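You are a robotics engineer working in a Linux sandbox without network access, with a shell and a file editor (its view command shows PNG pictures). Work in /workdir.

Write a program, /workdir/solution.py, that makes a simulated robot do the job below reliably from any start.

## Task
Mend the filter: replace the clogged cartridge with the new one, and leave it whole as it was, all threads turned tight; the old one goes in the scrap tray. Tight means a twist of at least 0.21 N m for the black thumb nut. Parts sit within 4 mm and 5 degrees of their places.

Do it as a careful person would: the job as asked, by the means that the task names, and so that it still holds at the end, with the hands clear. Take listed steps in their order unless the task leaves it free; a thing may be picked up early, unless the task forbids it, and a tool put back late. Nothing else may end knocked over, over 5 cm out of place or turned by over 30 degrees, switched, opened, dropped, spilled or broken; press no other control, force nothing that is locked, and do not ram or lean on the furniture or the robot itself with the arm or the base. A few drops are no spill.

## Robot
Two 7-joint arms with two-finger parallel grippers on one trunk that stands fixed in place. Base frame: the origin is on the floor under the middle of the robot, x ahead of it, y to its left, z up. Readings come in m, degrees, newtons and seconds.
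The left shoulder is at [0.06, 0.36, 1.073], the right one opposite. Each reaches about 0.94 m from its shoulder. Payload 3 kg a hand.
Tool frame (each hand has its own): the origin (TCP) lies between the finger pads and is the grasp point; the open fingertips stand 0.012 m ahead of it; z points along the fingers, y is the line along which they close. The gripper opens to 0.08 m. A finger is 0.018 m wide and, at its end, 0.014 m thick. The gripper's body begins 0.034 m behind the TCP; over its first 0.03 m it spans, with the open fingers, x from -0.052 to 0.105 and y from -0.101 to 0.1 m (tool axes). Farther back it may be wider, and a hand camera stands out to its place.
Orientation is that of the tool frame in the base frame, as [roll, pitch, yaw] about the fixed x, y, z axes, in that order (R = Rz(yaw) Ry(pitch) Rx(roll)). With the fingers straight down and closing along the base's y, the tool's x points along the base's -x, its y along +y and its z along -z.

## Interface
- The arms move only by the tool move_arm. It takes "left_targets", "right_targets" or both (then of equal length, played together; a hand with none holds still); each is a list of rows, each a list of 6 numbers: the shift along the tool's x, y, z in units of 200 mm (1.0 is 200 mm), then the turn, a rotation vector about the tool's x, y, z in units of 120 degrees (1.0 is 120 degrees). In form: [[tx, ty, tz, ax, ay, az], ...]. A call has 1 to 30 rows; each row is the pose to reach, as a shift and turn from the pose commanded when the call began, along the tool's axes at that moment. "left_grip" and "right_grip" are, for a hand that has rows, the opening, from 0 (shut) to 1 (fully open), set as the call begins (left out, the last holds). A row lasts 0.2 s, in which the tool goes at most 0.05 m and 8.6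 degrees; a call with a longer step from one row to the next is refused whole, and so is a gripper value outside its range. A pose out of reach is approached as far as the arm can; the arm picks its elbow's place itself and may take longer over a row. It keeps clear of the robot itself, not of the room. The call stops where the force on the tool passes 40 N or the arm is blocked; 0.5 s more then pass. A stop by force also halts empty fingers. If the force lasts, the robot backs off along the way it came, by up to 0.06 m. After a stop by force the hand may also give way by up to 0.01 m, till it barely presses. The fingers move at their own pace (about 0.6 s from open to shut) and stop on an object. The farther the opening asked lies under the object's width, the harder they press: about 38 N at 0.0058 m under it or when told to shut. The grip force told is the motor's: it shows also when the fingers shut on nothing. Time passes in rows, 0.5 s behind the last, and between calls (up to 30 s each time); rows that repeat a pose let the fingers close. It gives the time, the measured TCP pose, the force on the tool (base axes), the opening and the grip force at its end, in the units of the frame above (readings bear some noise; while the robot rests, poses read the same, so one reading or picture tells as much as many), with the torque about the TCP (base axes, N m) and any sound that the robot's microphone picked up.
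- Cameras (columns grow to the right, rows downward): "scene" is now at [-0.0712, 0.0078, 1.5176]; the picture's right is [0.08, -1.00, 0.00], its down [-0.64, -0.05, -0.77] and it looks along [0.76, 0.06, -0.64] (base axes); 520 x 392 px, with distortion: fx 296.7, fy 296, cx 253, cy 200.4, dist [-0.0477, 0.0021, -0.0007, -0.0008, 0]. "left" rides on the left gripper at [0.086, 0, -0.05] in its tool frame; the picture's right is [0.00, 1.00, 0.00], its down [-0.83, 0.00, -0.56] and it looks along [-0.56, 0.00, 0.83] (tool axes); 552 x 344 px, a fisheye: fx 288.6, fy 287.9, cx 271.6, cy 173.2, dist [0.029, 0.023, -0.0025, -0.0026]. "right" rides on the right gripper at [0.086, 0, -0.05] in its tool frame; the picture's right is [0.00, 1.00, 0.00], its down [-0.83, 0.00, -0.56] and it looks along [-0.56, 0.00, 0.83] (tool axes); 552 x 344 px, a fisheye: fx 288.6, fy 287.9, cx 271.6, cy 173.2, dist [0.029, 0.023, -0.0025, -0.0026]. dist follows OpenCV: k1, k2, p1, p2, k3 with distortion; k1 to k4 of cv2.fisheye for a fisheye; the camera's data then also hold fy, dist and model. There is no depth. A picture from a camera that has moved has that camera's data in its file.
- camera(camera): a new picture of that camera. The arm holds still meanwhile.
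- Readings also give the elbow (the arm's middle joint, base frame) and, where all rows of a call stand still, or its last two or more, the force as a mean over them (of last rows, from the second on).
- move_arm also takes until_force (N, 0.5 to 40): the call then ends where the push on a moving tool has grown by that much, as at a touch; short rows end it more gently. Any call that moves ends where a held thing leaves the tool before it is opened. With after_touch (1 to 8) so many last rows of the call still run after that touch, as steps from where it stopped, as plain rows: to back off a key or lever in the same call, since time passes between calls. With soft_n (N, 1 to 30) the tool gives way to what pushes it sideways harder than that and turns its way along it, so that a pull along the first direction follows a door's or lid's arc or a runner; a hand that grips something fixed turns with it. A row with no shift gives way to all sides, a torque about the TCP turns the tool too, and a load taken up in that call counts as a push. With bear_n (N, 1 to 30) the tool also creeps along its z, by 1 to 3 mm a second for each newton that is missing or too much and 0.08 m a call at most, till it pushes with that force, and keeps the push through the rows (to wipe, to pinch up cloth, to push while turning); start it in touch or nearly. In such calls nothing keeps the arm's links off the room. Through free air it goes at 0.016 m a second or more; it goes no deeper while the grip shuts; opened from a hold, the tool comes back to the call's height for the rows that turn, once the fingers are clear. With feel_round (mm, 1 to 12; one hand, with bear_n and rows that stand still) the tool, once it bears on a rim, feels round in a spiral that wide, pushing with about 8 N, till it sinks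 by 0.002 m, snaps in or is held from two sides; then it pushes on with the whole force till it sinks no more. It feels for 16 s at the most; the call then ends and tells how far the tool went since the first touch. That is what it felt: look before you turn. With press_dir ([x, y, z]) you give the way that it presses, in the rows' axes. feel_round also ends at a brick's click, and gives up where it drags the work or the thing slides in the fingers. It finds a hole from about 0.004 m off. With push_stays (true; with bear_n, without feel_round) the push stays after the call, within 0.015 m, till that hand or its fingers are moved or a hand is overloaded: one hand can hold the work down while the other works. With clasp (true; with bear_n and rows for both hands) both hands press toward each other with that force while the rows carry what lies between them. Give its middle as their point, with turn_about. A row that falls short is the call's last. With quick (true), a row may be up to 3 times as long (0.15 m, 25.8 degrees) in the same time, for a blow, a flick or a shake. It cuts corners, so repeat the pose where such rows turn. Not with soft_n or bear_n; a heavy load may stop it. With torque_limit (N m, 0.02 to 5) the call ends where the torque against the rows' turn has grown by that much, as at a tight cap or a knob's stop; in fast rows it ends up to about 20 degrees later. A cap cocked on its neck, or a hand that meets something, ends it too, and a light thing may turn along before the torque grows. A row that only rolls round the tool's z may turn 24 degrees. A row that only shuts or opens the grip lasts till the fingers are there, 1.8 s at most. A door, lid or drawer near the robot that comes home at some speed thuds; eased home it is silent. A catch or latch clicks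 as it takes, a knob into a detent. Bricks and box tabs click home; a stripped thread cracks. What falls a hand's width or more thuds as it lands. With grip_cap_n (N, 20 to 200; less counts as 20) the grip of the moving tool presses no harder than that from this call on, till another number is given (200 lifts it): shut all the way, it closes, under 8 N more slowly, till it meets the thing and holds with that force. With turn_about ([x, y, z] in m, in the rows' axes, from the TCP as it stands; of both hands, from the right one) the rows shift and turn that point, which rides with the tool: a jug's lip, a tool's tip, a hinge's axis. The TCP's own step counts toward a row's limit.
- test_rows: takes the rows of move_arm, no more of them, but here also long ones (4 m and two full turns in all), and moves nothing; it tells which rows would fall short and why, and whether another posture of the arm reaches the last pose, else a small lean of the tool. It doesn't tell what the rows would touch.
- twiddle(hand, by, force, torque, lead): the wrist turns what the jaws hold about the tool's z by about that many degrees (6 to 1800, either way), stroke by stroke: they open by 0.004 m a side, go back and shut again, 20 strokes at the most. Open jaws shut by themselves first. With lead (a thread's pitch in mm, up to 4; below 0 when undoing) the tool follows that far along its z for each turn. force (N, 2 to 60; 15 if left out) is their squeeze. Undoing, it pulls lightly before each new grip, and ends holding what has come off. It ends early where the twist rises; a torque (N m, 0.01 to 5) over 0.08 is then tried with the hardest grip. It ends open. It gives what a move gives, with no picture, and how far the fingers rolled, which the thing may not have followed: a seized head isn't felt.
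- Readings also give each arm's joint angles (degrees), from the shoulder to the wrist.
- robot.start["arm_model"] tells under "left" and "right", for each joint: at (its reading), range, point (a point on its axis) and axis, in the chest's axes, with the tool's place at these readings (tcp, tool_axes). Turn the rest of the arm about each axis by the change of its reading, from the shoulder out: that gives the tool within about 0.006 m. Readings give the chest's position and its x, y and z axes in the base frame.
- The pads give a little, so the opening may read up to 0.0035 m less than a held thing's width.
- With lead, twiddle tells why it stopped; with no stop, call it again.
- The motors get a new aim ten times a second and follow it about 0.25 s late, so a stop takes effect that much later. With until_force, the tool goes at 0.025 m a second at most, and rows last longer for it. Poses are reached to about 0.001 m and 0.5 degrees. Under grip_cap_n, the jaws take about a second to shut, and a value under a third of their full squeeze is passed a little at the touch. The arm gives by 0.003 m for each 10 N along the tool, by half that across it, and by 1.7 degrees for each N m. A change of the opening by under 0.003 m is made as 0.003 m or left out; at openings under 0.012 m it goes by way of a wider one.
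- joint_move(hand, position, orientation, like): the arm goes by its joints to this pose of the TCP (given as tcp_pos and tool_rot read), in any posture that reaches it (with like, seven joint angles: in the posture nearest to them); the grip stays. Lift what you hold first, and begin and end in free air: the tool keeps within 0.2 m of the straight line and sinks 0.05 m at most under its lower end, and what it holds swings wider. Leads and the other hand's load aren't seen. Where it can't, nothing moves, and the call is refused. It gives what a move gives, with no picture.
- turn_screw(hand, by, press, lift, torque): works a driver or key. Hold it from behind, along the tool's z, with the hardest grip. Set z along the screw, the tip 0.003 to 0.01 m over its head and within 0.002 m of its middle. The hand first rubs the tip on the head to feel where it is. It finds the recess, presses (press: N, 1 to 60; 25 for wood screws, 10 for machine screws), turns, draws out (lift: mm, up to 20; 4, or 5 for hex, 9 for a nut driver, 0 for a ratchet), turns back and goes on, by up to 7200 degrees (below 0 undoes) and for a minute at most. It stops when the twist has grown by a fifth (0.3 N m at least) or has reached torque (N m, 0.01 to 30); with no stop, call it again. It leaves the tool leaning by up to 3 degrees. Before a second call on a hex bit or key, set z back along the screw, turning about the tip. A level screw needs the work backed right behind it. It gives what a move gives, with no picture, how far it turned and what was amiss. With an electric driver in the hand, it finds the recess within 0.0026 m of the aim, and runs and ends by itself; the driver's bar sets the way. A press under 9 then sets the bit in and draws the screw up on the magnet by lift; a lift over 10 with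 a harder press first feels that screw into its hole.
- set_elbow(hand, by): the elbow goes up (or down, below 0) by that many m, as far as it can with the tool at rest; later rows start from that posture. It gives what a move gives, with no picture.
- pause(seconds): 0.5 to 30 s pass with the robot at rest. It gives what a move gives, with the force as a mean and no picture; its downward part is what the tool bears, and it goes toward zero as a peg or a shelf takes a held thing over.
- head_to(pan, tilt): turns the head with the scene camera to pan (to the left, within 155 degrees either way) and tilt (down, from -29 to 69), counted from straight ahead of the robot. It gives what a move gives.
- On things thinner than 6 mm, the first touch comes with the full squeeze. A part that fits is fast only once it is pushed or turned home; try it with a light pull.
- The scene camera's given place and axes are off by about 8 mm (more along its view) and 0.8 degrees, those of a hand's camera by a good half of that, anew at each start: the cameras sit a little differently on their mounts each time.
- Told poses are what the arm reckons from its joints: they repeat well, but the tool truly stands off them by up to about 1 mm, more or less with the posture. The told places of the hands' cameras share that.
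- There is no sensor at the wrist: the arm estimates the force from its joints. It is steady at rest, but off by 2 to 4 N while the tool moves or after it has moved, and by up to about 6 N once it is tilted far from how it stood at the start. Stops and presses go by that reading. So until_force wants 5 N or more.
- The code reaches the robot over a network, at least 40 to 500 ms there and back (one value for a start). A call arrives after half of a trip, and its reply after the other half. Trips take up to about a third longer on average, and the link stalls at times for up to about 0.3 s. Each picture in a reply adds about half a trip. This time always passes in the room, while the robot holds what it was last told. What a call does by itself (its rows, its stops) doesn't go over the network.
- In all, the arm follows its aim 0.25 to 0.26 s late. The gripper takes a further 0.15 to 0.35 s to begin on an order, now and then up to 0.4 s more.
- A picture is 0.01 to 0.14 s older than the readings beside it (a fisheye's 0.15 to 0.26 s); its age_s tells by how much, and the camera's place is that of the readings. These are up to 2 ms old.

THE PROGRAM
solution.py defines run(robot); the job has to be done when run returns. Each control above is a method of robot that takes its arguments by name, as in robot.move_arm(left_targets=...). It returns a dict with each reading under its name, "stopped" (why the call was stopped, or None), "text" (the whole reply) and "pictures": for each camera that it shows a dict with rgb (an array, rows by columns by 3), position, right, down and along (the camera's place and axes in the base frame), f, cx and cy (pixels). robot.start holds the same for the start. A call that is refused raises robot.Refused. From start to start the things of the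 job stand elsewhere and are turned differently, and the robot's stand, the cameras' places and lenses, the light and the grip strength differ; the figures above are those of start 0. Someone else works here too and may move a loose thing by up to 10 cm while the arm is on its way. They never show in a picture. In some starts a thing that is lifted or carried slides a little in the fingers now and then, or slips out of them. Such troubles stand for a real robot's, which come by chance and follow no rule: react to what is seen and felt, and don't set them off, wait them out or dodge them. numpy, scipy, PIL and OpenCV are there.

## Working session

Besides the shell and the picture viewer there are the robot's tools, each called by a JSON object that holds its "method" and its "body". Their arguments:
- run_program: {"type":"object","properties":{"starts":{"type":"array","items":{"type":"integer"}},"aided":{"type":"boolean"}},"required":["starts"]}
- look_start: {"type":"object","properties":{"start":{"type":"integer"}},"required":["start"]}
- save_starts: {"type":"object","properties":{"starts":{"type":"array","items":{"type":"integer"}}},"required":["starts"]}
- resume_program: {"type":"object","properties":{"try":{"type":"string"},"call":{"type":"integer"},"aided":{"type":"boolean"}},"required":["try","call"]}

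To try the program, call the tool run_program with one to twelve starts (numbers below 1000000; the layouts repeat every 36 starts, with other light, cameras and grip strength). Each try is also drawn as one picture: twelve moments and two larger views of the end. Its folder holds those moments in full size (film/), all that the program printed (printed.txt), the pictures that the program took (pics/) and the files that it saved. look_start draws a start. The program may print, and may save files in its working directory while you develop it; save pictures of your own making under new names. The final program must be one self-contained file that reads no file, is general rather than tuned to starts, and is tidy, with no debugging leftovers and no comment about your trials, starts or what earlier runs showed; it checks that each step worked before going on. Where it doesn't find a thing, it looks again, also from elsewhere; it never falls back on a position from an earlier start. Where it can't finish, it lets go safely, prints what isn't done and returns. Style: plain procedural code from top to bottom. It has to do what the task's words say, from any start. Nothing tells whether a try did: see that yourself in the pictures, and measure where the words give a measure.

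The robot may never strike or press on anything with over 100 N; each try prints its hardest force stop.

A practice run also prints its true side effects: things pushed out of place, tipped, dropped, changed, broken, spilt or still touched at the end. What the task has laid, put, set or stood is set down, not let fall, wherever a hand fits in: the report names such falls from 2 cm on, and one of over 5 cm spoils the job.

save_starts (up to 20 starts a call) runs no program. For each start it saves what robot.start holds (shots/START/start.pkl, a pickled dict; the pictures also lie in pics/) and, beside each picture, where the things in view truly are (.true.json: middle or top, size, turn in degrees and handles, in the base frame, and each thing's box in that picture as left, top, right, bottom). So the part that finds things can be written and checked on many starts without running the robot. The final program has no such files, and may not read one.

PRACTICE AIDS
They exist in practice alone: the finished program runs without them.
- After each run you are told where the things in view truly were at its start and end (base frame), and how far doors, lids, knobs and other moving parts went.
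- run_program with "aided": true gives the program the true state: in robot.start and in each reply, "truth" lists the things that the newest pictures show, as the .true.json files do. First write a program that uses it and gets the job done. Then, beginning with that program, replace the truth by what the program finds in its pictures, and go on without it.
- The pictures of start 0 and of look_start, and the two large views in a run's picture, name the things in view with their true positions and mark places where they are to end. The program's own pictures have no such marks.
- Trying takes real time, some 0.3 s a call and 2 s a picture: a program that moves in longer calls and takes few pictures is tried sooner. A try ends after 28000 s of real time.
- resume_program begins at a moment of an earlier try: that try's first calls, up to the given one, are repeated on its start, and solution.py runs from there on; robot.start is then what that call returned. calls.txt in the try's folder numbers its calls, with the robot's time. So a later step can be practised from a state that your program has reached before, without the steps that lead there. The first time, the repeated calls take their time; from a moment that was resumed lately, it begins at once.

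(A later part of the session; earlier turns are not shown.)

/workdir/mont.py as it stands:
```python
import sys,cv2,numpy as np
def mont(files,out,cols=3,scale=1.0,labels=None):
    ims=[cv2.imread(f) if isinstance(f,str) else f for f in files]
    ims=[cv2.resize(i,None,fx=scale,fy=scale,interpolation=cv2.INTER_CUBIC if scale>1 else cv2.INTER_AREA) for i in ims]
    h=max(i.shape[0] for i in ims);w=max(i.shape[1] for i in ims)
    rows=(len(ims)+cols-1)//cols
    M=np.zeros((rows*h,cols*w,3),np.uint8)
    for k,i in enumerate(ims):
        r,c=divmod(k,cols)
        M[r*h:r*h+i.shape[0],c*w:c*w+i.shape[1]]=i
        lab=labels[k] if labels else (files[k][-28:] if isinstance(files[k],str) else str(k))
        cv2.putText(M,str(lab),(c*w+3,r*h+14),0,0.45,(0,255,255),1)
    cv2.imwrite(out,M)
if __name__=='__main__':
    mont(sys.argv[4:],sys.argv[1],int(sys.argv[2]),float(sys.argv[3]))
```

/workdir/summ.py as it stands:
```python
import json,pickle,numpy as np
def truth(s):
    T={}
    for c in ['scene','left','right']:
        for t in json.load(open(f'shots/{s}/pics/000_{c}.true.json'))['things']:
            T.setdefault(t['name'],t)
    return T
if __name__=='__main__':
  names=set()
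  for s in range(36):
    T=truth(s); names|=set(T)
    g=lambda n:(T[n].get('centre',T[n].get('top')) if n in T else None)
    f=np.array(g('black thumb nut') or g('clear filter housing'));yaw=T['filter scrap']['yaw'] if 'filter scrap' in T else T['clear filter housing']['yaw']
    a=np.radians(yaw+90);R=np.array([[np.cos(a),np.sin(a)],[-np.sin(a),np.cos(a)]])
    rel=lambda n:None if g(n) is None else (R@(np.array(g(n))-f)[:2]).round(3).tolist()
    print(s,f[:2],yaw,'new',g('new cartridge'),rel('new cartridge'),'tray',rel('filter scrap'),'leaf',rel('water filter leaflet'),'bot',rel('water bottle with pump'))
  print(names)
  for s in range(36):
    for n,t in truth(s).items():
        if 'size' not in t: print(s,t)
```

{"method": "run_program", "body": {"starts": [1], "aided": true}}

```text
start 1: the program ran to its end; ended at 39 s after 13 calls; force stops 0; side effects: none; picture: runs/004_start1/film.png
truly, at the start (base frame, m): new cartridge middle [0.774, -0.188, 0.876], turned -53.0 degrees; black carbon block middle [0.716, -0.05, 0.946], turned -90.0 degrees; blue sealing disc middle [0.716, -0.05, 0.972], turned -90.0 degrees; clear filter housing middle [0.716, -0.05, 0.929], turned -90.0 degrees; black thumb nut middle [0.716, -0.05, 0.993], turned -90.0 degrees; clogged cartridge middle [0.716, -0.05, 0.9], turned -90.0 degrees; filter scrap top [0.751, 0.165, 0.854], turned -90.0 degrees; scrap tray middle [0.751, 0.165, 0.863], turned -90.0 degrees; water filter base middle [0.716, -0.05, 0.925], turned -90.0 degrees; water bottle with pump middle [0.798, -0.52, 1.09], turned -90.0 degrees
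truly, at the end (base frame, m): new cartridge middle [0.774, -0.188, 0.876], turned -53.0 degrees; black carbon block middle [0.716, -0.05, 0.946], turned -90.0 degrees; blue sealing disc middle [0.716, -0.05, 0.972], turned -90.0 degrees; clear filter housing middle [0.716, -0.05, 0.929], turned -90.0 degrees; black thumb nut middle [0.716, -0.05, 0.995], turned -90.0 degrees; clogged cartridge middle [0.716, -0.05, 0.9], turned -90.0 degrees; filter scrap top [0.751, 0.165, 0.854], turned -90.0 degrees; water filter base middle [0.716, -0.05, 0.925], turned -90.0 degrees; water filter leaflet middle [0.927, -0.051, 0.983], turned -91.0 degrees; scrap tray middle [0.751, 0.165, 0.863], turned -90.0 degrees; top beach drawer middle [0.729, 0.0, 0.704], slid to 0.0 (shut 0.0, open 0.29)
truly, parts that move: top beach drawer slides from 0 (shut) to 290 (open) mm: 0 at the start, 0 to 0 on the way, 0 at the end
 [0.7, 1.3, -1.4] T [0.06, 0.15, 0.0] gap 0.08 0.0 stop None
 t 6.6 [0.6305, 0.181, 1.1732] [-179.9, 19.8, 89.6] F [-0.3, 0.0, -0.1] T [-0.01, -0.13, 0.03] gap 0.08 0.1 stop None
 t 8.4 [0.6801, 0.1603, 1.0739] [179.7, 56.0, 90.3] F [1.6, 1.5, -0.9] T [-0.25, -0.03, -0.26] gap 0.08 0.1 stop None
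    black thumb nut [0.716, -0.05, 0.993] -90.0 0 {}
    water filter base [0.716, -0.05, 0.925] -90.0 0 {}
    clear filter housing [0.716, -0.05, 0.929] -90.0 0 {}
    black thumb nut [0.716, -0.05, 0.993] -90.0 0 {}
    water filter base [0.716, -0.05, 0.925] -90.0 0 {}
    clear filter housing [0.716, -0.05, 0.929] -90.0 0 {}
 t 11.2 [0.7161, -0.0501, 0.9989] [-180.0, 0.0, -180.0] F [0.1, 0.3, -2.0] T [-0.08, 0.12, -0.04] gap 0.048 0.1 stop None
 t 12.0 [0.716, -0.0497, 1.0003] [-180.0, 0.0, -180.0] F [0.5, 0.0, -2.3] T [-0.05, 0.1, 0.05] gap 0.048 0.1 stop None
    black thumb nut [0.716, -0.05, 0.993] -90.0 0 {}
    water filter base [0.716, -0.05, 0.925] -90.0 0 {}
    clear filter housing [0.716, -0.05, 0.929] -90.0 0 {}
    black thumb nut [0.716, -0.05, 0.993] -90.0 0 {}
    water filter base [0.716, -0.05, 0.925] -90.0 0 {}
    clear filter housing [0.716, -0.05, 0.929] -90.0 0 {}
 t 38.1 [0.7163, -0.0497, 1.0021] [-179.8, -0.1, 0.1] F [0.4, 0.8, -1.3] T [-0.1, 0.19, -0.04] gap 0.0484 0.2 stop None
time: 38.1
left_tcp_pos: [0.6799, 0.1602, 1.0738]
left_tool_rot: [179.7, 56.0, 90.3]
left_contact_force: [0.5, 1.5, -0.6]
left_mean force: [0.53, 1.53, -0.62]
left_ft_torque: [-0.26, -0.13, -0.16]
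left_finger_gap: 0.08
left_gripper_force: 0.1
left_joint angles: [2.8, 16.8, 2.8, 105.0, 61.8, 67.9, -114.5]
left_elbow: [0.2299, 0.348, 1.352]
right_tcp_pos: [0.7163, -0.0497, 1.0021]
right_tool_rot: [-179.8, -0.1, 0.1]
right_contact_force: [0.4, 0.8, -1.3]
right_mean force: [0.34, 0.89, -1.34]
right_ft_torque: [-0.1, 0.19, -0.04]
right_finger_gap: 0.0484
right_gripper_force: 0.2
right_joint angles: [-0.1, 41.1, 36.2, 76.3, -24.3, 70.1, -142.8]
right_elbow: [0.318, -0.3122, 1.267]
chest position: [-0.0, -0.0, 1.073]
chest axes: [[1.0, 0.0, 0.0], [0.0, 1.0, 0.0], [0.0, 0.0, 1.0]]
head pan, tilt: [2.1, 37.2]
fingers rolled: -360.0
strokes: 3
    black thumb nut [0.716, -0.05, 0.995] -90.0 0 {}
    water filter base [0.716, -0.05, 0.925] -90.0 0 {}
    clear filter housing [0.716, -0.05, 0.929] -90.0 0 {}
    black thumb nut [0.716, -0.05, 0.995] -90.0 0 {}
    water filter base [0.716, -0.05, 0.925] -90.0 0 {}
    clear filter housing [0.716, -0.05, 0.929] -90.0 0 {}
```

```bash
cd /workdir; ls runs/004_start1/pics | grep png | tr '\n' ' '; python3 mont.py m1.png 2 1.6 $(ls runs/004_start1/pics/*.png | sed -n '4,9p')
```

```text
000_left.png 000_right.png 000_scene.png 006_left.png 007_right.png 011_right.png 012_left.png 015_right.png 016_left.png 
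```

View /workdir/m1.png

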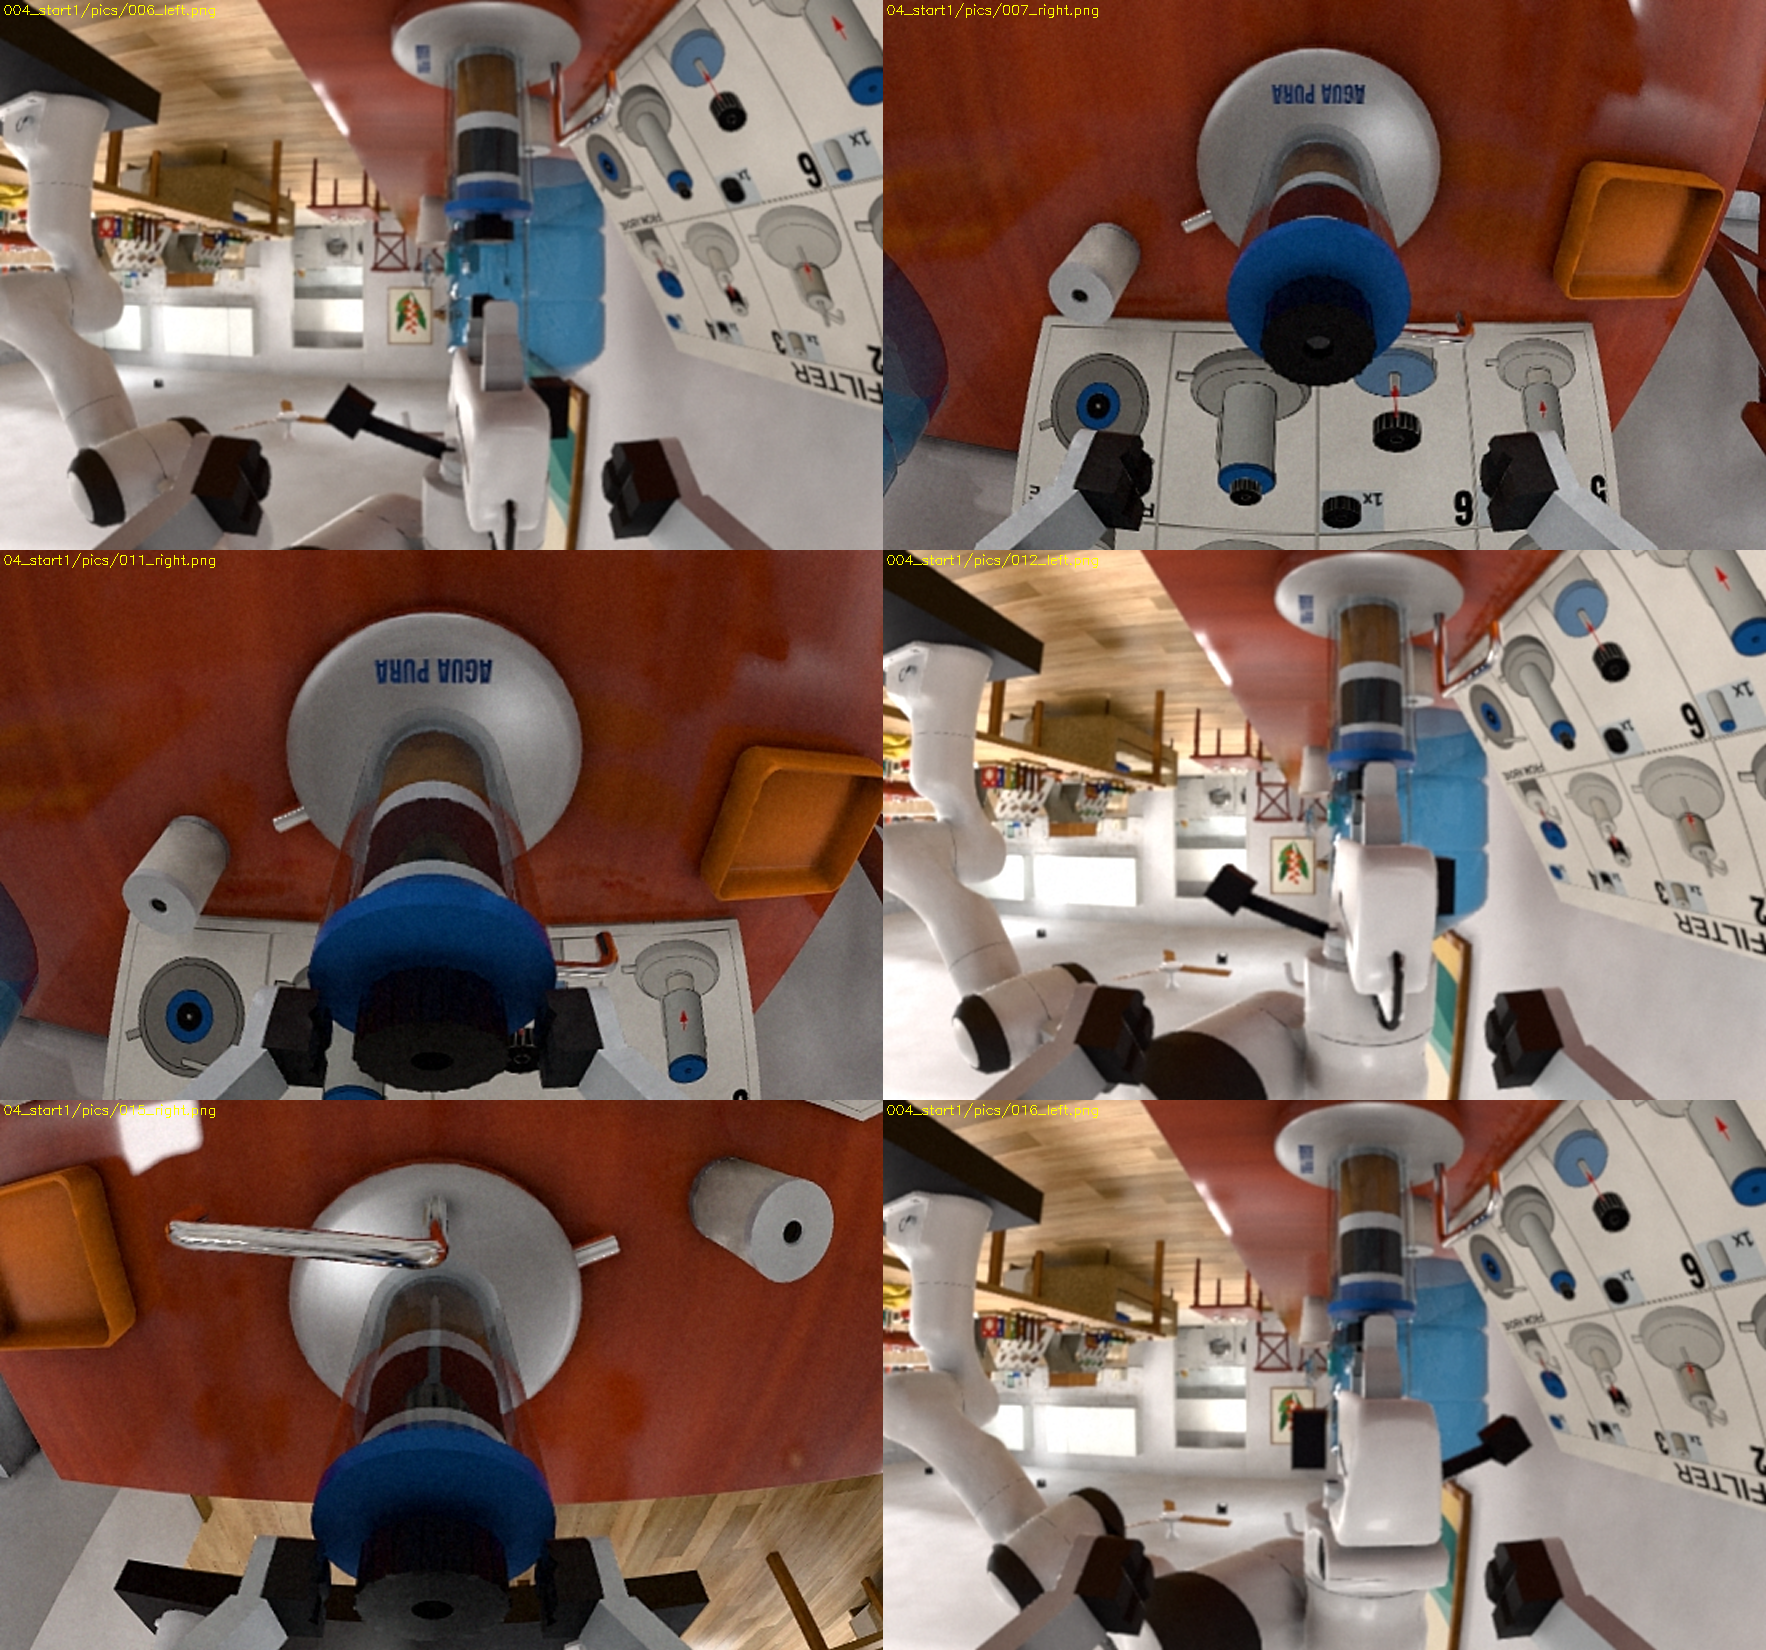

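```bash
cd /workdir; cat > dev/cam.py <<'E'
import numpy as np, cv2, json
def load(path):
    c=json.load(open(path.replace('.png','.json')))
    for k in ('position','right','down','along','dist'): c[k]=np.array(c[k],float)
    c['rgb']=cv2.imread(path)[:,:,::-1].copy(); return c
def axes(c):
    M=np.array([c['right'],c['down'],c['along']]); u,s,v=np.linalg.svd(M); return u@v
def proj(c,P):
    q=(np.asarray(P,float)-c['position'])@axes(c).T
    x,y,z=q[...,0],q[...,1],q[...,2]; k=c['dist']
    if c['model']=='fisheye':
        r=np.hypot(x,y)+1e-12; t=np.arctan2(r,z); t2=t*t
        d=t*(1+t2*(k[0]+t2*(k[1]+t2*(k[2]+t2*k[3]))))/r
        u,v=x*d,y*d
    else:
        x=x/z;y=y/z;r2=x*x+y*y;d=1+r2*(k[0]+r2*(k[1]+r2*k[4]))
        u=x*d+2*k[2]*x*y+k[3]*(r2+2*x*x); v=y*d+k[2]*(r2+2*y*y)+2*k[3]*x*y
    return np.stack([c['cx']+c['f']*u,c['cy']+c['fy']*v],-1)
def ray(c,uv):
    uv=np.asarray(uv,float).reshape(-1,1,2); K=np.array([[c['f'],0,c['cx']],[0,c['fy'],c['cy']],[0,0,1]])
    n=cv2.fisheye.undistortPoints(uv,K,c['dist']) if c['model']=='fisheye' else cv2.undistortPoints(uv,K,c['dist'])
    d=np.c_[n.reshape(-1,2),np.ones(len(n))]@axes(c); return d/np.linalg.norm(d,axis=1,keepdims=True)
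def rectify(c,O,U,V,w,h,res):
    a,b=np.meshgrid((np.arange(w)-w/2)*res,(np.arange(h)-h/2)*res)
    P=np.array(O)+a[...,None]*np.array(U)+b[...,None]*np.array(V)
    m=proj(c,P).astype(np.float32)
    return cv2.remap(c['rgb'],m[...,0],m[...,1],cv2.INTER_CUBIC)
E
cat > t.py <<'E'
import sys; sys.path.insert(0,'dev')
from cam import *
from mont import mont
out=[]
for f in ['012_left','016_left']:
    c=load(f'runs/004_start1/pics/{f}.png')
    im=rectify(c,[0.716,-0.05,1.0],[1,0,0],[0,0,-1],800,1000,0.00033333)[:,:,::-1].copy()
    ov=im.copy()
    for k in range(-13,14): cv2.line(ov,(400+k*30,0),(400+k*30,1000),(0,255,0) if k%5 else (0,0,255),1)
    for k in range(-16,17): cv2.line(ov,(0,500+k*30),(800,500+k*30),(0,255,0) if k%5 else (0,0,255),1)
    out.append(cv2.addWeighted(im,0.75,ov,0.25,0))
mont(out,'m1.png',2)
E
python3 t.py
```

```text
(no output)
```

View /workdir/m1.png

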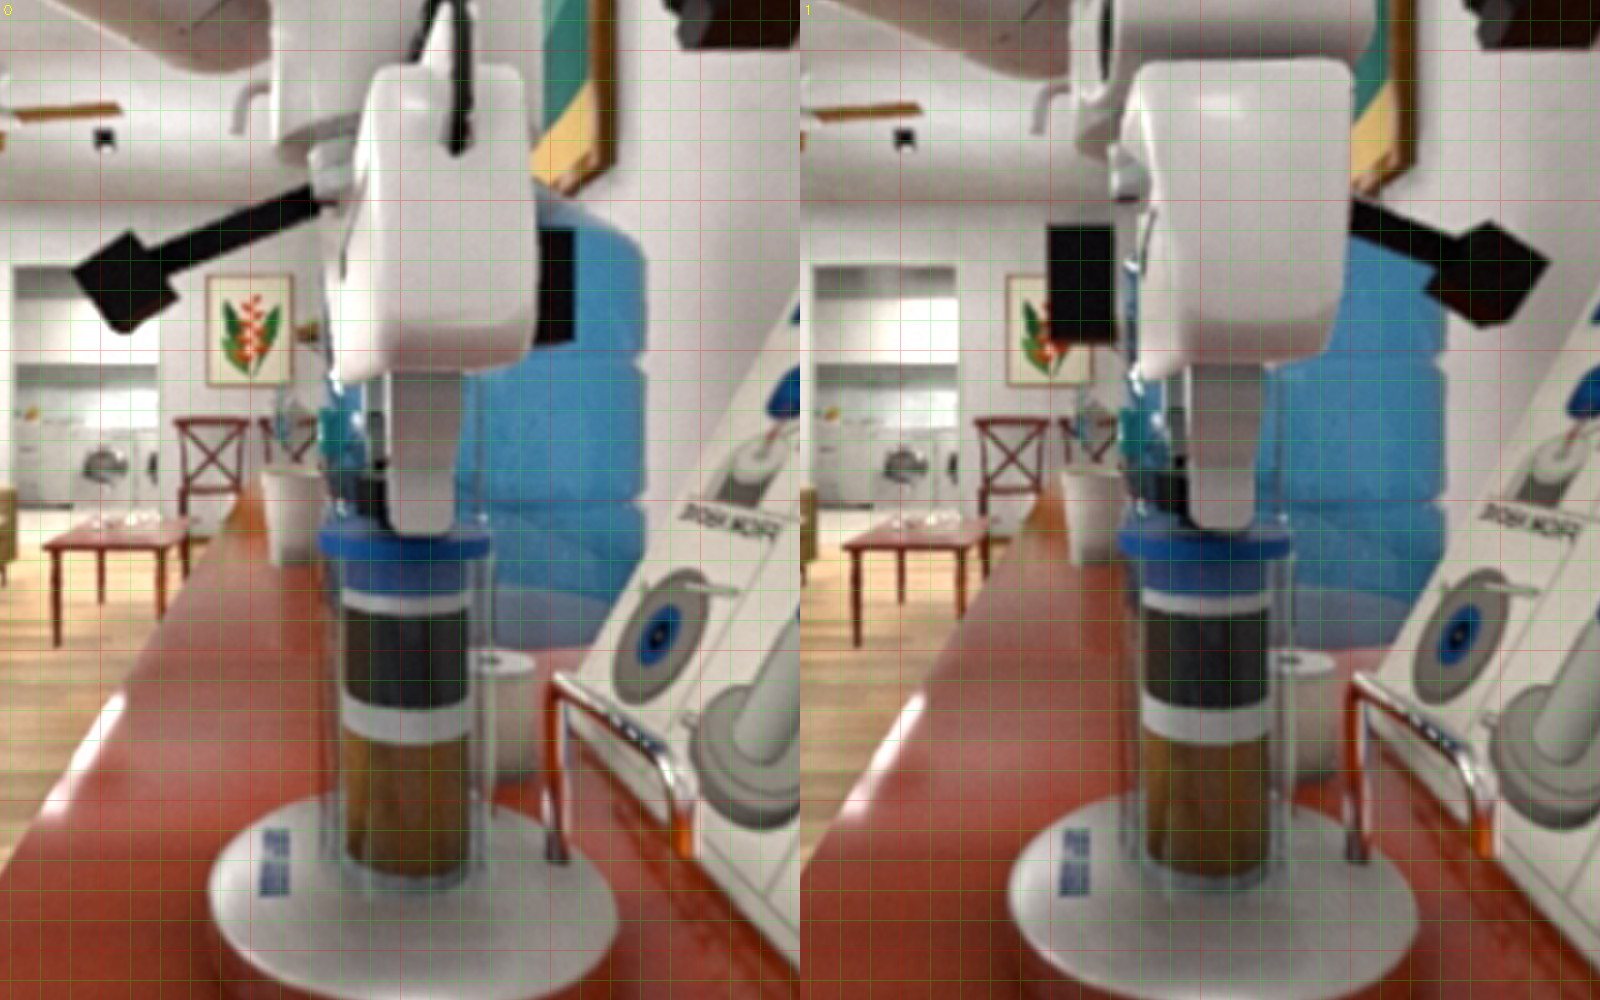

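```bash
cd /workdir; cat > t.py <<'E'
import sys; sys.path.insert(0,'dev')
from cam import *
from mont import mont
from summ import truth
out=[]
for s,n in [(18,'right'),(18,'left'),(18,'scene'),(13,'right'),(0,'left'),(0,'scene')]:
    c=load(f'shots/{s}/pics/000_{n}.png'); T=truth(s); f=T['clear filter housing']['centre']; a=np.radians(T['clear filter housing']['yaw']+90)
    X=np.array([np.cos(a),np.sin(a),0]);Y=np.array([-np.sin(a),np.cos(a),0])
    im=rectify(c,np.array([f[0],f[1],0.85])-0.1*Y+0.05*X,-Y,-X,700,400,0.0014286)[:,:,::-1].copy()
    ov=im.copy()
    for k in range(-10,15): cv2.line(ov,(280+k*35,0),(280+k*35,1000),(0,255,0) if k else (0,0,255),1)
    for k in range(-10,10): cv2.line(ov,(0,235+k*35),(800,235+k*35),(0,255,0) if k else (0,0,255),1)
    out.append(cv2.addWeighted(im,0.75,ov,0.25,0))
mont(out,'m1.png',2)
E
python3 t.py
```

```text
(no output)
```

View /workdir/m1.png

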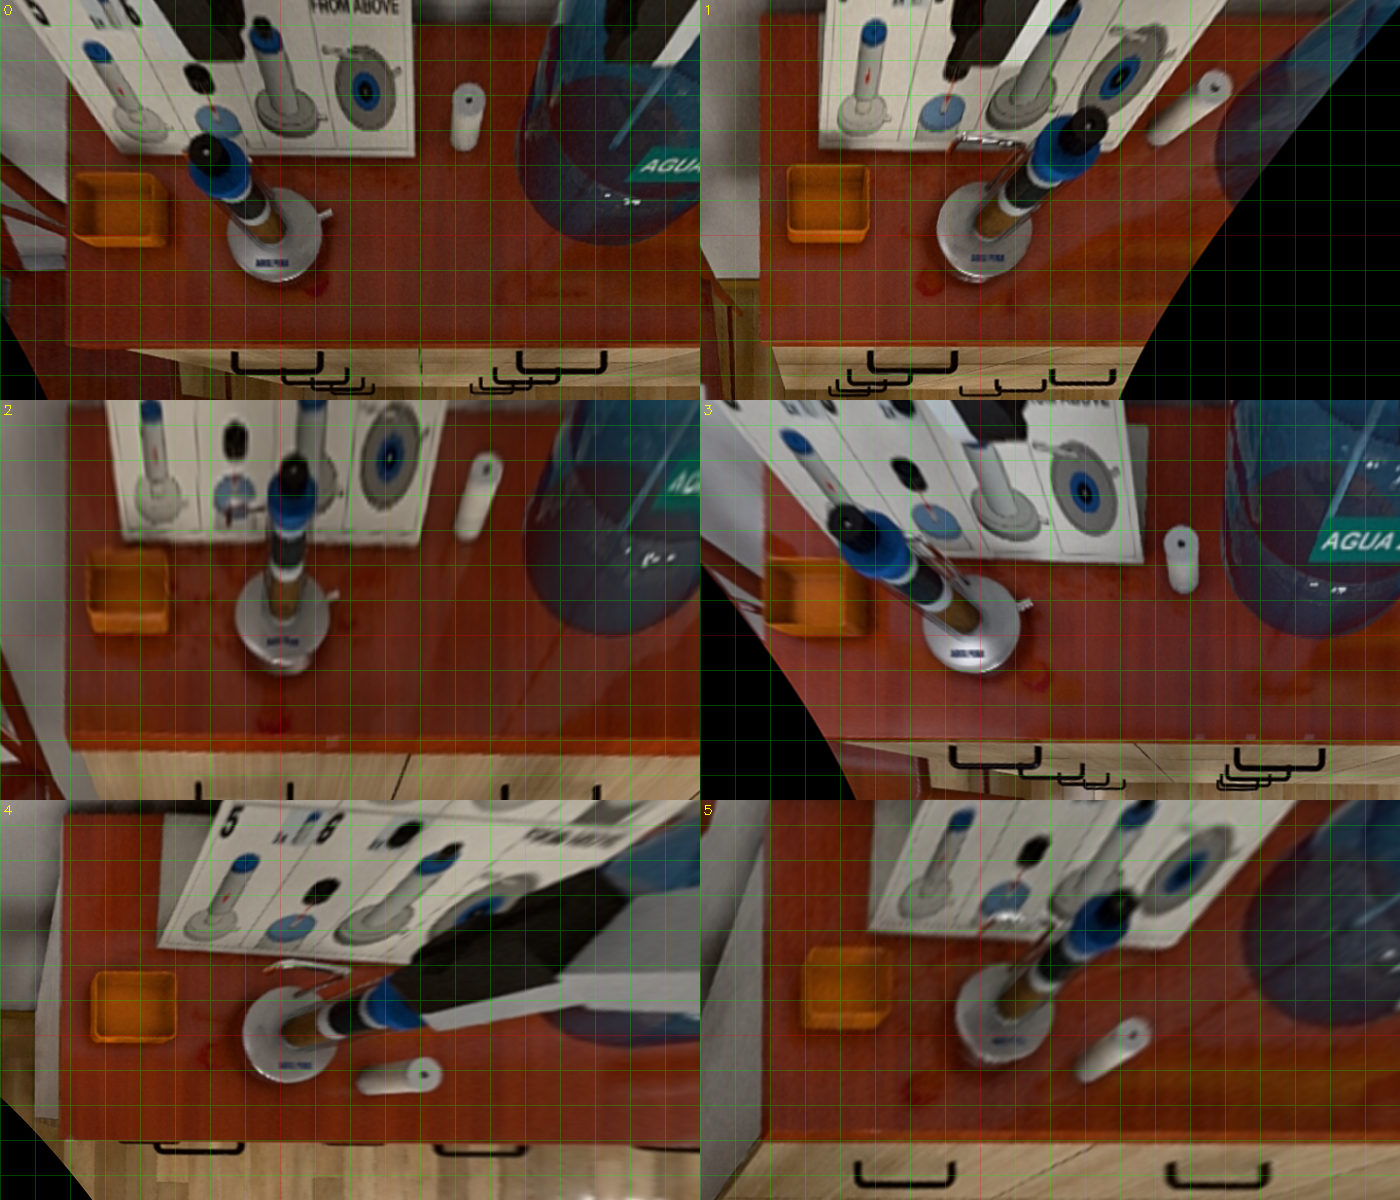

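```bash
cd /workdir; cat > dev/lib1.py <<'E'
import numpy as np, cv2
from scipy.spatial.transform import Rotation as Rot
CAM_AT=np.array([0.086,0,-0.05])
DOWN=np.diag([-1.,1,-1])
S={}
def Rz(a): return Rot.from_euler('z',a,degrees=True).as_matrix()
def Ry(a): return Rot.from_euler('y',a,degrees=True).as_matrix()
def ori(a,t): return Rz(a)@Ry(t)@DOWN
def note(r):
    if 'left_tcp_pos' in r: S['r']=r
    return r
def pose(h):
    r=S['r']; return np.array(r[h+'_tcp_pos']),Rot.from_euler('xyz',r[h+'_tool_rot'],degrees=True).as_matrix()
def fk(h,q):
    m=S['model'][h]; R=np.eye(3); t=np.zeros(3); pts=[]
    for i in range(7):
        p=np.array(m['point'][i]); pts.append(R@p+t)
        r=Rot.from_rotvec(np.array(m['axis'][i])*np.radians(q[i]-m['at'][i])).as_matrix()
        t=R@(p-r@p)+t; R=R@r
    return np.array(pts)+[0,0,1.073]
def angles(h):
    p,R=pose(h); a=np.degrees(np.arctan2(-R[0,1],R[1,1]))
    t=np.degrees(np.arctan2(R[2,0],-R[2,2]))
    q7=S['r'][h+'_joint angles'][6]
    guess=(30-q7)*(1 if h=='right' else -1)
    a+=360*round((guess-a)/360)
    return a,t
def show(h,tag=''):
    r=S['r']; q=r[h+'_joint angles']; P=fk(h,q)
    print(tag,'t',r['time'],r[h+'_tcp_pos'],np.round(angles(h),1),'F',r[h+'_contact_force'],'gap',r[h+'_finger_gap'],r[h+'_gripper_force'],'q',np.round(q).astype(int),'W',P[4].round(2),'E',P[3].round(2),r['stopped'] or '')
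def go(robot,h,P=None,a=None,t=None,grip=None,step=0.035,astep=8,hold=0,**kw):
    while True:
        p,r=pose(h); a0,t0=angles(h)
        P=p if P is None else np.array(P,float); a=a0 if a is None else a; t=t0 if t is None else t
        n=max(1,int(np.ceil(max(np.linalg.norm(P-p)/step,np.hypot(a-a0,t-t0)/astep))))
        m=min(n,20 if abs(a-a0)>150 else 30-hold)
        rows=[]
        for k in range(1,m+1):
            f=k/n
            rows.append(list(r.T@(P-p)*f/0.2)+list(Rot.from_matrix(r.T@ori(a0+(a-a0)*f,t0+(t-t0)*f)).as_rotvec(degrees=True)/120))
        args={h+'_targets':rows+[rows[-1]]*hold}
        if grip is not None: args[h+'_grip']=grip
        out=note(robot.move_arm(**args,**kw))
        if n==m or out['stopped']: return out
def grip(robot,h,g,n=1,**kw):
    return note(robot.move_arm(**{h+'_targets':[[0]*6]*n,h+'_grip':g},**kw))
def truth(r):
    return {t['name']:t for t in r.get('truth',[])}
def tshow(robot,h,*names):
    r=robot.camera(camera=h); T=truth(r)
    print('    ',[(n,T[n].get('centre'),T[n].get('yaw'),T[n].get('tilt')) for n in T if any(k in n for k in names)])
    return T
def begin(robot):
    note(robot.start)
    if 'arm_model' in robot.start: S['model']=robot.start['arm_model']
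    else: S['model']=MODEL
E
python3 - <<'E' >> dev/lib1.py
import pickle
print('MODEL=',pickle.load(open('shots/0/start.pkl','rb'))['arm_model'])
E
cat dev/lib1.py > solution.py; cat >> solution.py <<'E'
def run(robot):
    begin(robot)
    F=np.array([0.716,-0.05,0.0])
    h='right'
    go(robot,h,F+[0,0,1.05],0,0); show(h)
    go(robot,'left',[0.63,0.23,1.17],-90,-20)
    go(robot,'left',[0.70,0.16,1.07],-90,-56); show('left')
    go(robot,h,F+[0,0,0.999],0,0,grip=0.6); show(h)
    for k in range(2):
        r=note(robot.twiddle(hand=h,by=-1800,force=20,torque=0.6,lead=-2)); show(h)
        print(r['text'].split('head pan')[1])
        tshow(robot,h,'nut','base')
        if r[h+'_finger_gap']<0.035: break
    tshow(robot,'left','nut')
    go(robot,h,F+[0,0,1.05],step=0.01); show(h)
    tshow(robot,'left','nut')
    tshow(robot,h,'nut')
E
```

```text
(no output)
```

{"method": "run_program", "body": {"starts": [1], "aided": true}}

```text
start 1: the program ran to its end; ended at 146 s after 12 calls; force stops 0; side effects: none; picture: runs/005_start1/film.png
truly, at the start (base frame, m): new cartridge middle [0.774, -0.188, 0.876], turned -53.0 degrees; black carbon block middle [0.716, -0.05, 0.946], turned -90.0 degrees; blue sealing disc middle [0.716, -0.05, 0.972], turned -90.0 degrees; clear filter housing middle [0.716, -0.05, 0.929], turned -90.0 degrees; black thumb nut middle [0.716, -0.05, 0.993], turned -90.0 degrees; clogged cartridge middle [0.716, -0.05, 0.9], turned -90.0 degrees; filter scrap top [0.751, 0.165, 0.854], turned -90.0 degrees; scrap tray middle [0.751, 0.165, 0.863], turned -90.0 degrees; water filter base middle [0.716, -0.05, 0.925], turned -90.0 degrees; water bottle with pump middle [0.798, -0.52, 1.09], turned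 -90.0 degrees
truly, at the end (base frame, m): new cartridge middle [0.774, -0.188, 0.876], turned -53.0 degrees; black carbon block middle [0.716, -0.05, 0.946], turned -90.0 degrees; blue sealing disc middle [0.716, -0.05, 0.972], turned -90.0 degrees; clear filter housing middle [0.716, -0.05, 0.929], turned -90.0 degrees; black thumb nut middle [0.716, -0.05, 0.999], turned 140.0 degrees; clogged cartridge middle [0.716, -0.05, 0.9], turned -90.0 degrees; filter scrap top [0.751, 0.165, 0.854], turned -90.0 degrees; water filter base middle [0.716, -0.05, 0.925], turned -90.0 degrees; scrap tray middle [0.751, 0.165, 0.863], turned -90.0 degrees; water filter leaflet middle [0.927, -0.051, 0.983], turned -91.0 degrees; top beach drawer middle [0.729, 0.0, 0.704], slid to 0.0 (shut 0.0, open 0.29)
truly, parts that move: top beach drawer slides from 0 (shut) to 290 (open) mm: 0 at the start, 0 to 0 on the way, 0 at the end
 t 3.2 [0.716, -0.051, 1.0508] [0. 0.] F [0.9, 0.7, -1.3] gap 0.08 0.1 q [18 34 10 72 -6 74 28] W [ 0.64 -0.09  1.26] E [ 0.29 -0.27  1.29] 
 t 8.0 [0.7001, 0.1608, 1.0695] [-89.9 -55.8] F [1.8, 0.6, -0.6] gap 0.08 0.0 q [   4   21    1  100   61   69 -114] W [0.62 0.31 1.22] E [0.25 0.35 1.34] 
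 t 10.3 [0.7162, -0.049, 0.9995] [0. 0.] F [0.1, -0.2, -1.8] gap 0.048 0.0 q [18 36 10 77 -6 67 29] W [ 0.64 -0.09  1.21] E [ 0.3  -0.27  1.28] 
 t 80.1 [0.716, -0.0497, 1.0041] [230.5   0.5] F [-0.7, 0.8, -1.7] gap 0.0486 0.0 q [  -3   42   41   76  -27   71 -192] W [ 0.65 -0.11  1.21] E [ 0.32 -0.32  1.26] 
, tilt: [2.1, 37.2]
fingers rolled: -950.0
strokes: 6
     [('black thumb nut', [0.716, -0.05, 0.997], 140.0, 0), ('water filter base', [0.716, -0.05, 0.925], -90.0, 0)]
 t 143.2 [0.7165, -0.0494, 1.0071] [2.31e+02 1.00e-01] F [-0.9, 0.5, -1.5] gap 0.0484 0.2 q [  -2   42   39   76  -26   72 -193] W [ 0.65 -0.1   1.21] E [ 0.32 -0.32  1.27] 
, tilt: [2.1, 37.2]
fingers rolled: -720.0
strokes: 5
     [('black thumb nut', [0.716, -0.05, 0.999], 140.0, 0), ('water filter base', [0.716, -0.05, 0.925], -90.0, 0)]
     [('black thumb nut', [0.716, -0.05, 0.999], 140.0, 0)]
 t 145.3 [0.7154, -0.0501, 1.0502] [2.31e+02 1.00e-01] F [0.6, -0.6, -1.3] gap 0.0484 0.0 q [  -1   40   40   72  -25   77 -194] W [ 0.65 -0.1   1.26] E [ 0.31 -0.31  1.27] 
     [('black thumb nut', [0.716, -0.05, 0.999], 140.0, 0)]
     [('black thumb nut', [0.716, -0.05, 0.999], 140.0, 0)]
```

```bash
cd /workdir; cat runs/005*/printed.txt; cat runs/005*/calls.txt; ls runs/005*/pics | grep png | tr '\n' ' '
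```

```text
 t 3.2 [0.716, -0.051, 1.0508] [0. 0.] F [0.9, 0.7, -1.3] gap 0.08 0.1 q [18 34 10 72 -6 74 28] W [ 0.64 -0.09  1.26] E [ 0.29 -0.27  1.29] 
 t 8.0 [0.7001, 0.1608, 1.0695] [-89.9 -55.8] F [1.8, 0.6, -0.6] gap 0.08 0.0 q [   4   21    1  100   61   69 -114] W [0.62 0.31 1.22] E [0.25 0.35 1.34] 
 t 10.3 [0.7162, -0.049, 0.9995] [0. 0.] F [0.1, -0.2, -1.8] gap 0.048 0.0 q [18 36 10 77 -6 67 29] W [ 0.64 -0.09  1.21] E [ 0.3  -0.27  1.28] 
 t 80.1 [0.716, -0.0497, 1.0041] [230.5   0.5] F [-0.7, 0.8, -1.7] gap 0.0486 0.0 q [  -3   42   41   76  -27   71 -192] W [ 0.65 -0.11  1.21] E [ 0.32 -0.32  1.26] 
, tilt: [2.1, 37.2]
fingers rolled: -950.0
strokes: 6
     [('black thumb nut', [0.716, -0.05, 0.997], 140.0, 0), ('water filter base', [0.716, -0.05, 0.925], -90.0, 0)]
 t 143.2 [0.7165, -0.0494, 1.0071] [2.31e+02 1.00e-01] F [-0.9, 0.5, -1.5] gap 0.0484 0.2 q [  -2   42   39   76  -26   72 -193] W [ 0.65 -0.1   1.21] E [ 0.32 -0.32  1.27] 
, tilt: [2.1, 37.2]
fingers rolled: -720.0
strokes: 5
     [('black thumb nut', [0.716, -0.05, 0.999], 140.0, 0), ('water filter base', [0.716, -0.05, 0.925], -90.0, 0)]
     [('black thumb nut', [0.716, -0.05, 0.999], 140.0, 0)]
 t 145.3 [0.7154, -0.0501, 1.0502] [2.31e+02 1.00e-01] F [0.6, -0.6, -1.3] gap 0.0484 0.0 q [  -1   40   40   72  -25   77 -194] W [ 0.65 -0.1   1.26] E [ 0.31 -0.31  1.27] 
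     [('black thumb nut', [0.716, -0.05, 0.999], 140.0, 0)]
     [('black thumb nut', [0.716, -0.05, 0.999], 140.0, 0)]
1 3.2 s move_arm
2 6.2 s move_arm
3 8.0 s move_arm
4 10.3 s move_arm
5 80.1 s twiddle
6 80.3 s camera
7 143.2 s twiddle
8 143.3 s camera
9 143.6 s camera
10 145.3 s move_arm
11 145.4 s camera
12 145.7 s camera
000_left.png 000_right.png 000_scene.png 008_right.png 011_right.png 012_left.png 014_left.png 015_right.png 
```

```bash
cd /workdir; cat dev/lib1.py > solution.py; cat >> solution.py <<'E'
def run(robot):
    begin(robot)
    F=np.array([0.716,-0.05,0.0])
    h='right'
    go(robot,h,F+[0,0,1.005]); show(h)
    for k in range(6):
        r=note(robot.twiddle(hand=h,by=-1800,force=20,torque=0.6,lead=-1.25)); show(h)
        print(r['text'].split('head pan')[1])
        tshow(robot,h,'nut','base')
        if r[h+'_finger_gap']<0.035: break
    tshow(robot,'left','nut')
    go(robot,h,F+[0,0,1.05],step=0.01); show(h)
    tshow(robot,'left','nut')
    tshow(robot,h,'nut')
E
```

```text
(no output)
```

{"method": "resume_program", "body": {"try": "runs/005_start1", "call": 7, "aided": true}}

```text
start 1: the program ran to its end; ended at 193 s after 7 calls; force stops 0; side effects: filter nut is still touched; picture: runs/006_start1/film.png
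truly, at the start (base frame, m): new cartridge middle [0.774, -0.188, 0.876], turned -53.0 degrees; black carbon block middle [0.716, -0.05, 0.946], turned -90.0 degrees; blue sealing disc middle [0.716, -0.05, 0.972], turned -90.0 degrees; clear filter housing middle [0.716, -0.05, 0.929], turned -90.0 degrees; black thumb nut middle [0.716, -0.05, 0.993], turned -90.0 degrees; clogged cartridge middle [0.716, -0.05, 0.9], turned -90.0 degrees; filter scrap top [0.751, 0.165, 0.854], turned -90.0 degrees; scrap tray middle [0.751, 0.165, 0.863], turned -90.0 degrees; water filter base middle [0.716, -0.05, 0.925], turned -90.0 degrees; water bottle with pump middle [0.798, -0.52, 1.09], turned -90.0 degrees
truly, at the end (base frame, m): new cartridge middle [0.774, -0.188, 0.876], turned -53.0 degrees; black carbon block middle [0.716, -0.05, 0.946], turned -90.0 degrees; blue sealing disc middle [0.716, -0.05, 0.972], turned -90.0 degrees; clear filter housing middle [0.716, -0.05, 0.929], turned -90.0 degrees; black thumb nut middle [0.716, -0.05, 1.045], turned -40.0 degrees; clogged cartridge middle [0.716, -0.05, 0.9], turned -90.0 degrees; filter scrap top [0.751, 0.165, 0.854], turned -90.0 degrees; water filter base middle [0.716, -0.05, 0.925], turned -90.0 degrees; scrap tray middle [0.751, 0.165, 0.863], turned -90.0 degrees; water filter leaflet middle [0.927, -0.051, 0.983], turned -91.0 degrees; top beach drawer middle [0.729, 0.0, 0.704], slid to 0.0 (shut 0.0, open 0.29)
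truly, parts that move: top beach drawer slides from 0 (shut) to 290 (open) mm: 0 at the start, 0 to 0 on the way, 0 at the end
 t 144.1 [0.7151, -0.0506, 1.0052] [231.   0.] F [-0.2, 1.3, -1.6] gap 0.0484 0.1 q [  -2   42   39   76  -26   71 -193] W [ 0.65 -0.11  1.21] E [ 0.32 -0.32  1.27] 
 t 190.8 [0.7158, -0.0505, 1.0118] [230.7   0.3] F [0.2, -0.3, -1.8] gap 0.0315 17.6 q [  -2   41   39   76  -26   72 -193] W [ 0.65 -0.11  1.22] E [ 0.32 -0.32  1.27] it has come off its thread and is still held
, tilt: [2.1, 37.2]
fingers rolled: -540.0
strokes: 4
stopped: it has come off its thread and is still held
     [('black thumb nut', [0.716, -0.05, 1.006], -40.0, 0), ('water filter base', [0.716, -0.05, 0.925], -90.0, 0)]
     [('black thumb nut', [0.716, -0.05, 1.006], -40.0, 0)]
 t 192.8 [0.7158, -0.0504, 1.0505] [230.7   0.3] F [1.2, 0.3, -1.0] gap 0.0313 30.1 q [  -1   40   40   72  -25   76 -194] W [ 0.65 -0.1   1.26] E [ 0.31 -0.31  1.27] 
     [('black thumb nut', [0.716, -0.05, 1.045], -40.0, 0)]
     [('black thumb nut', [0.716, -0.05, 1.045], -40.0, 0)]
```

```bash
cd /workdir; cat runs/006*/printed.txt; cat runs/006*/calls.txt; ls runs/006*/pics | grep png | tr '\n' ' '
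```

```text
 t 144.1 [0.7151, -0.0506, 1.0052] [231.   0.] F [-0.2, 1.3, -1.6] gap 0.0484 0.1 q [  -2   42   39   76  -26   71 -193] W [ 0.65 -0.11  1.21] E [ 0.32 -0.32  1.27] 
 t 190.8 [0.7158, -0.0505, 1.0118] [230.7   0.3] F [0.2, -0.3, -1.8] gap 0.0315 17.6 q [  -2   41   39   76  -26   72 -193] W [ 0.65 -0.11  1.22] E [ 0.32 -0.32  1.27] it has come off its thread and is still held
, tilt: [2.1, 37.2]
fingers rolled: -540.0
strokes: 4
stopped: it has come off its thread and is still held
     [('black thumb nut', [0.716, -0.05, 1.006], -40.0, 0), ('water filter base', [0.716, -0.05, 0.925], -90.0, 0)]
     [('black thumb nut', [0.716, -0.05, 1.006], -40.0, 0)]
 t 192.8 [0.7158, -0.0504, 1.0505] [230.7   0.3] F [1.2, 0.3, -1.0] gap 0.0313 30.1 q [  -1   40   40   72  -25   76 -194] W [ 0.65 -0.1   1.26] E [ 0.31 -0.31  1.27] 
     [('black thumb nut', [0.716, -0.05, 1.045], -40.0, 0)]
     [('black thumb nut', [0.716, -0.05, 1.045], -40.0, 0)]
1 3.2 s move_arm
2 6.2 s move_arm
3 8.0 s move_arm
4 10.3 s move_arm
5 80.1 s twiddle
6 80.3 s camera
7 143.2 s twiddle
8 144.1 s move_arm
9 190.8 s twiddle
10 191.0 s camera
11 191.2 s camera
12 192.8 s move_arm
13 192.9 s camera
14 193.1 s camera
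015_right.png 016_left.png 018_left.png 019_right.png 
```

```bash
cd /workdir; cat > t.py <<'E'
import sys; sys.path.insert(0,'dev')
from cam import *
from mont import mont
out=[]
def grid(im,n):
    ov=im.copy();h,w=im.shape[:2]
    for k in range(-30,31):
        cv2.line(ov,(w//2+k*n,0),(w//2+k*n,h),(0,255,0) if k%5 else (0,0,255),1)
        cv2.line(ov,(0,h//2+k*n),(w,h//2+k*n),(0,255,0) if k%5 else (0,0,255),1)
    return cv2.addWeighted(im,0.8,ov,0.2,0)
c=load('runs/006_start1/pics/018_left.png')
out.append(grid(rectify(c,[0.716,-0.05,1.0],[1,0,0],[0,0,-1],600,600,0.0002)[:,:,::-1].copy(),25))
c=load('runs/006_start1/pics/019_right.png')
out.append(cv2.resize(c['rgb'][:,:,::-1],None,fx=1.74,fy=1.74,interpolation=cv2.INTER_CUBIC))
cv2.imwrite('m1.png',np.hstack([out[0][:599],out[1][:599]]))
E
python3 t.py
```

```text
(no output)
```

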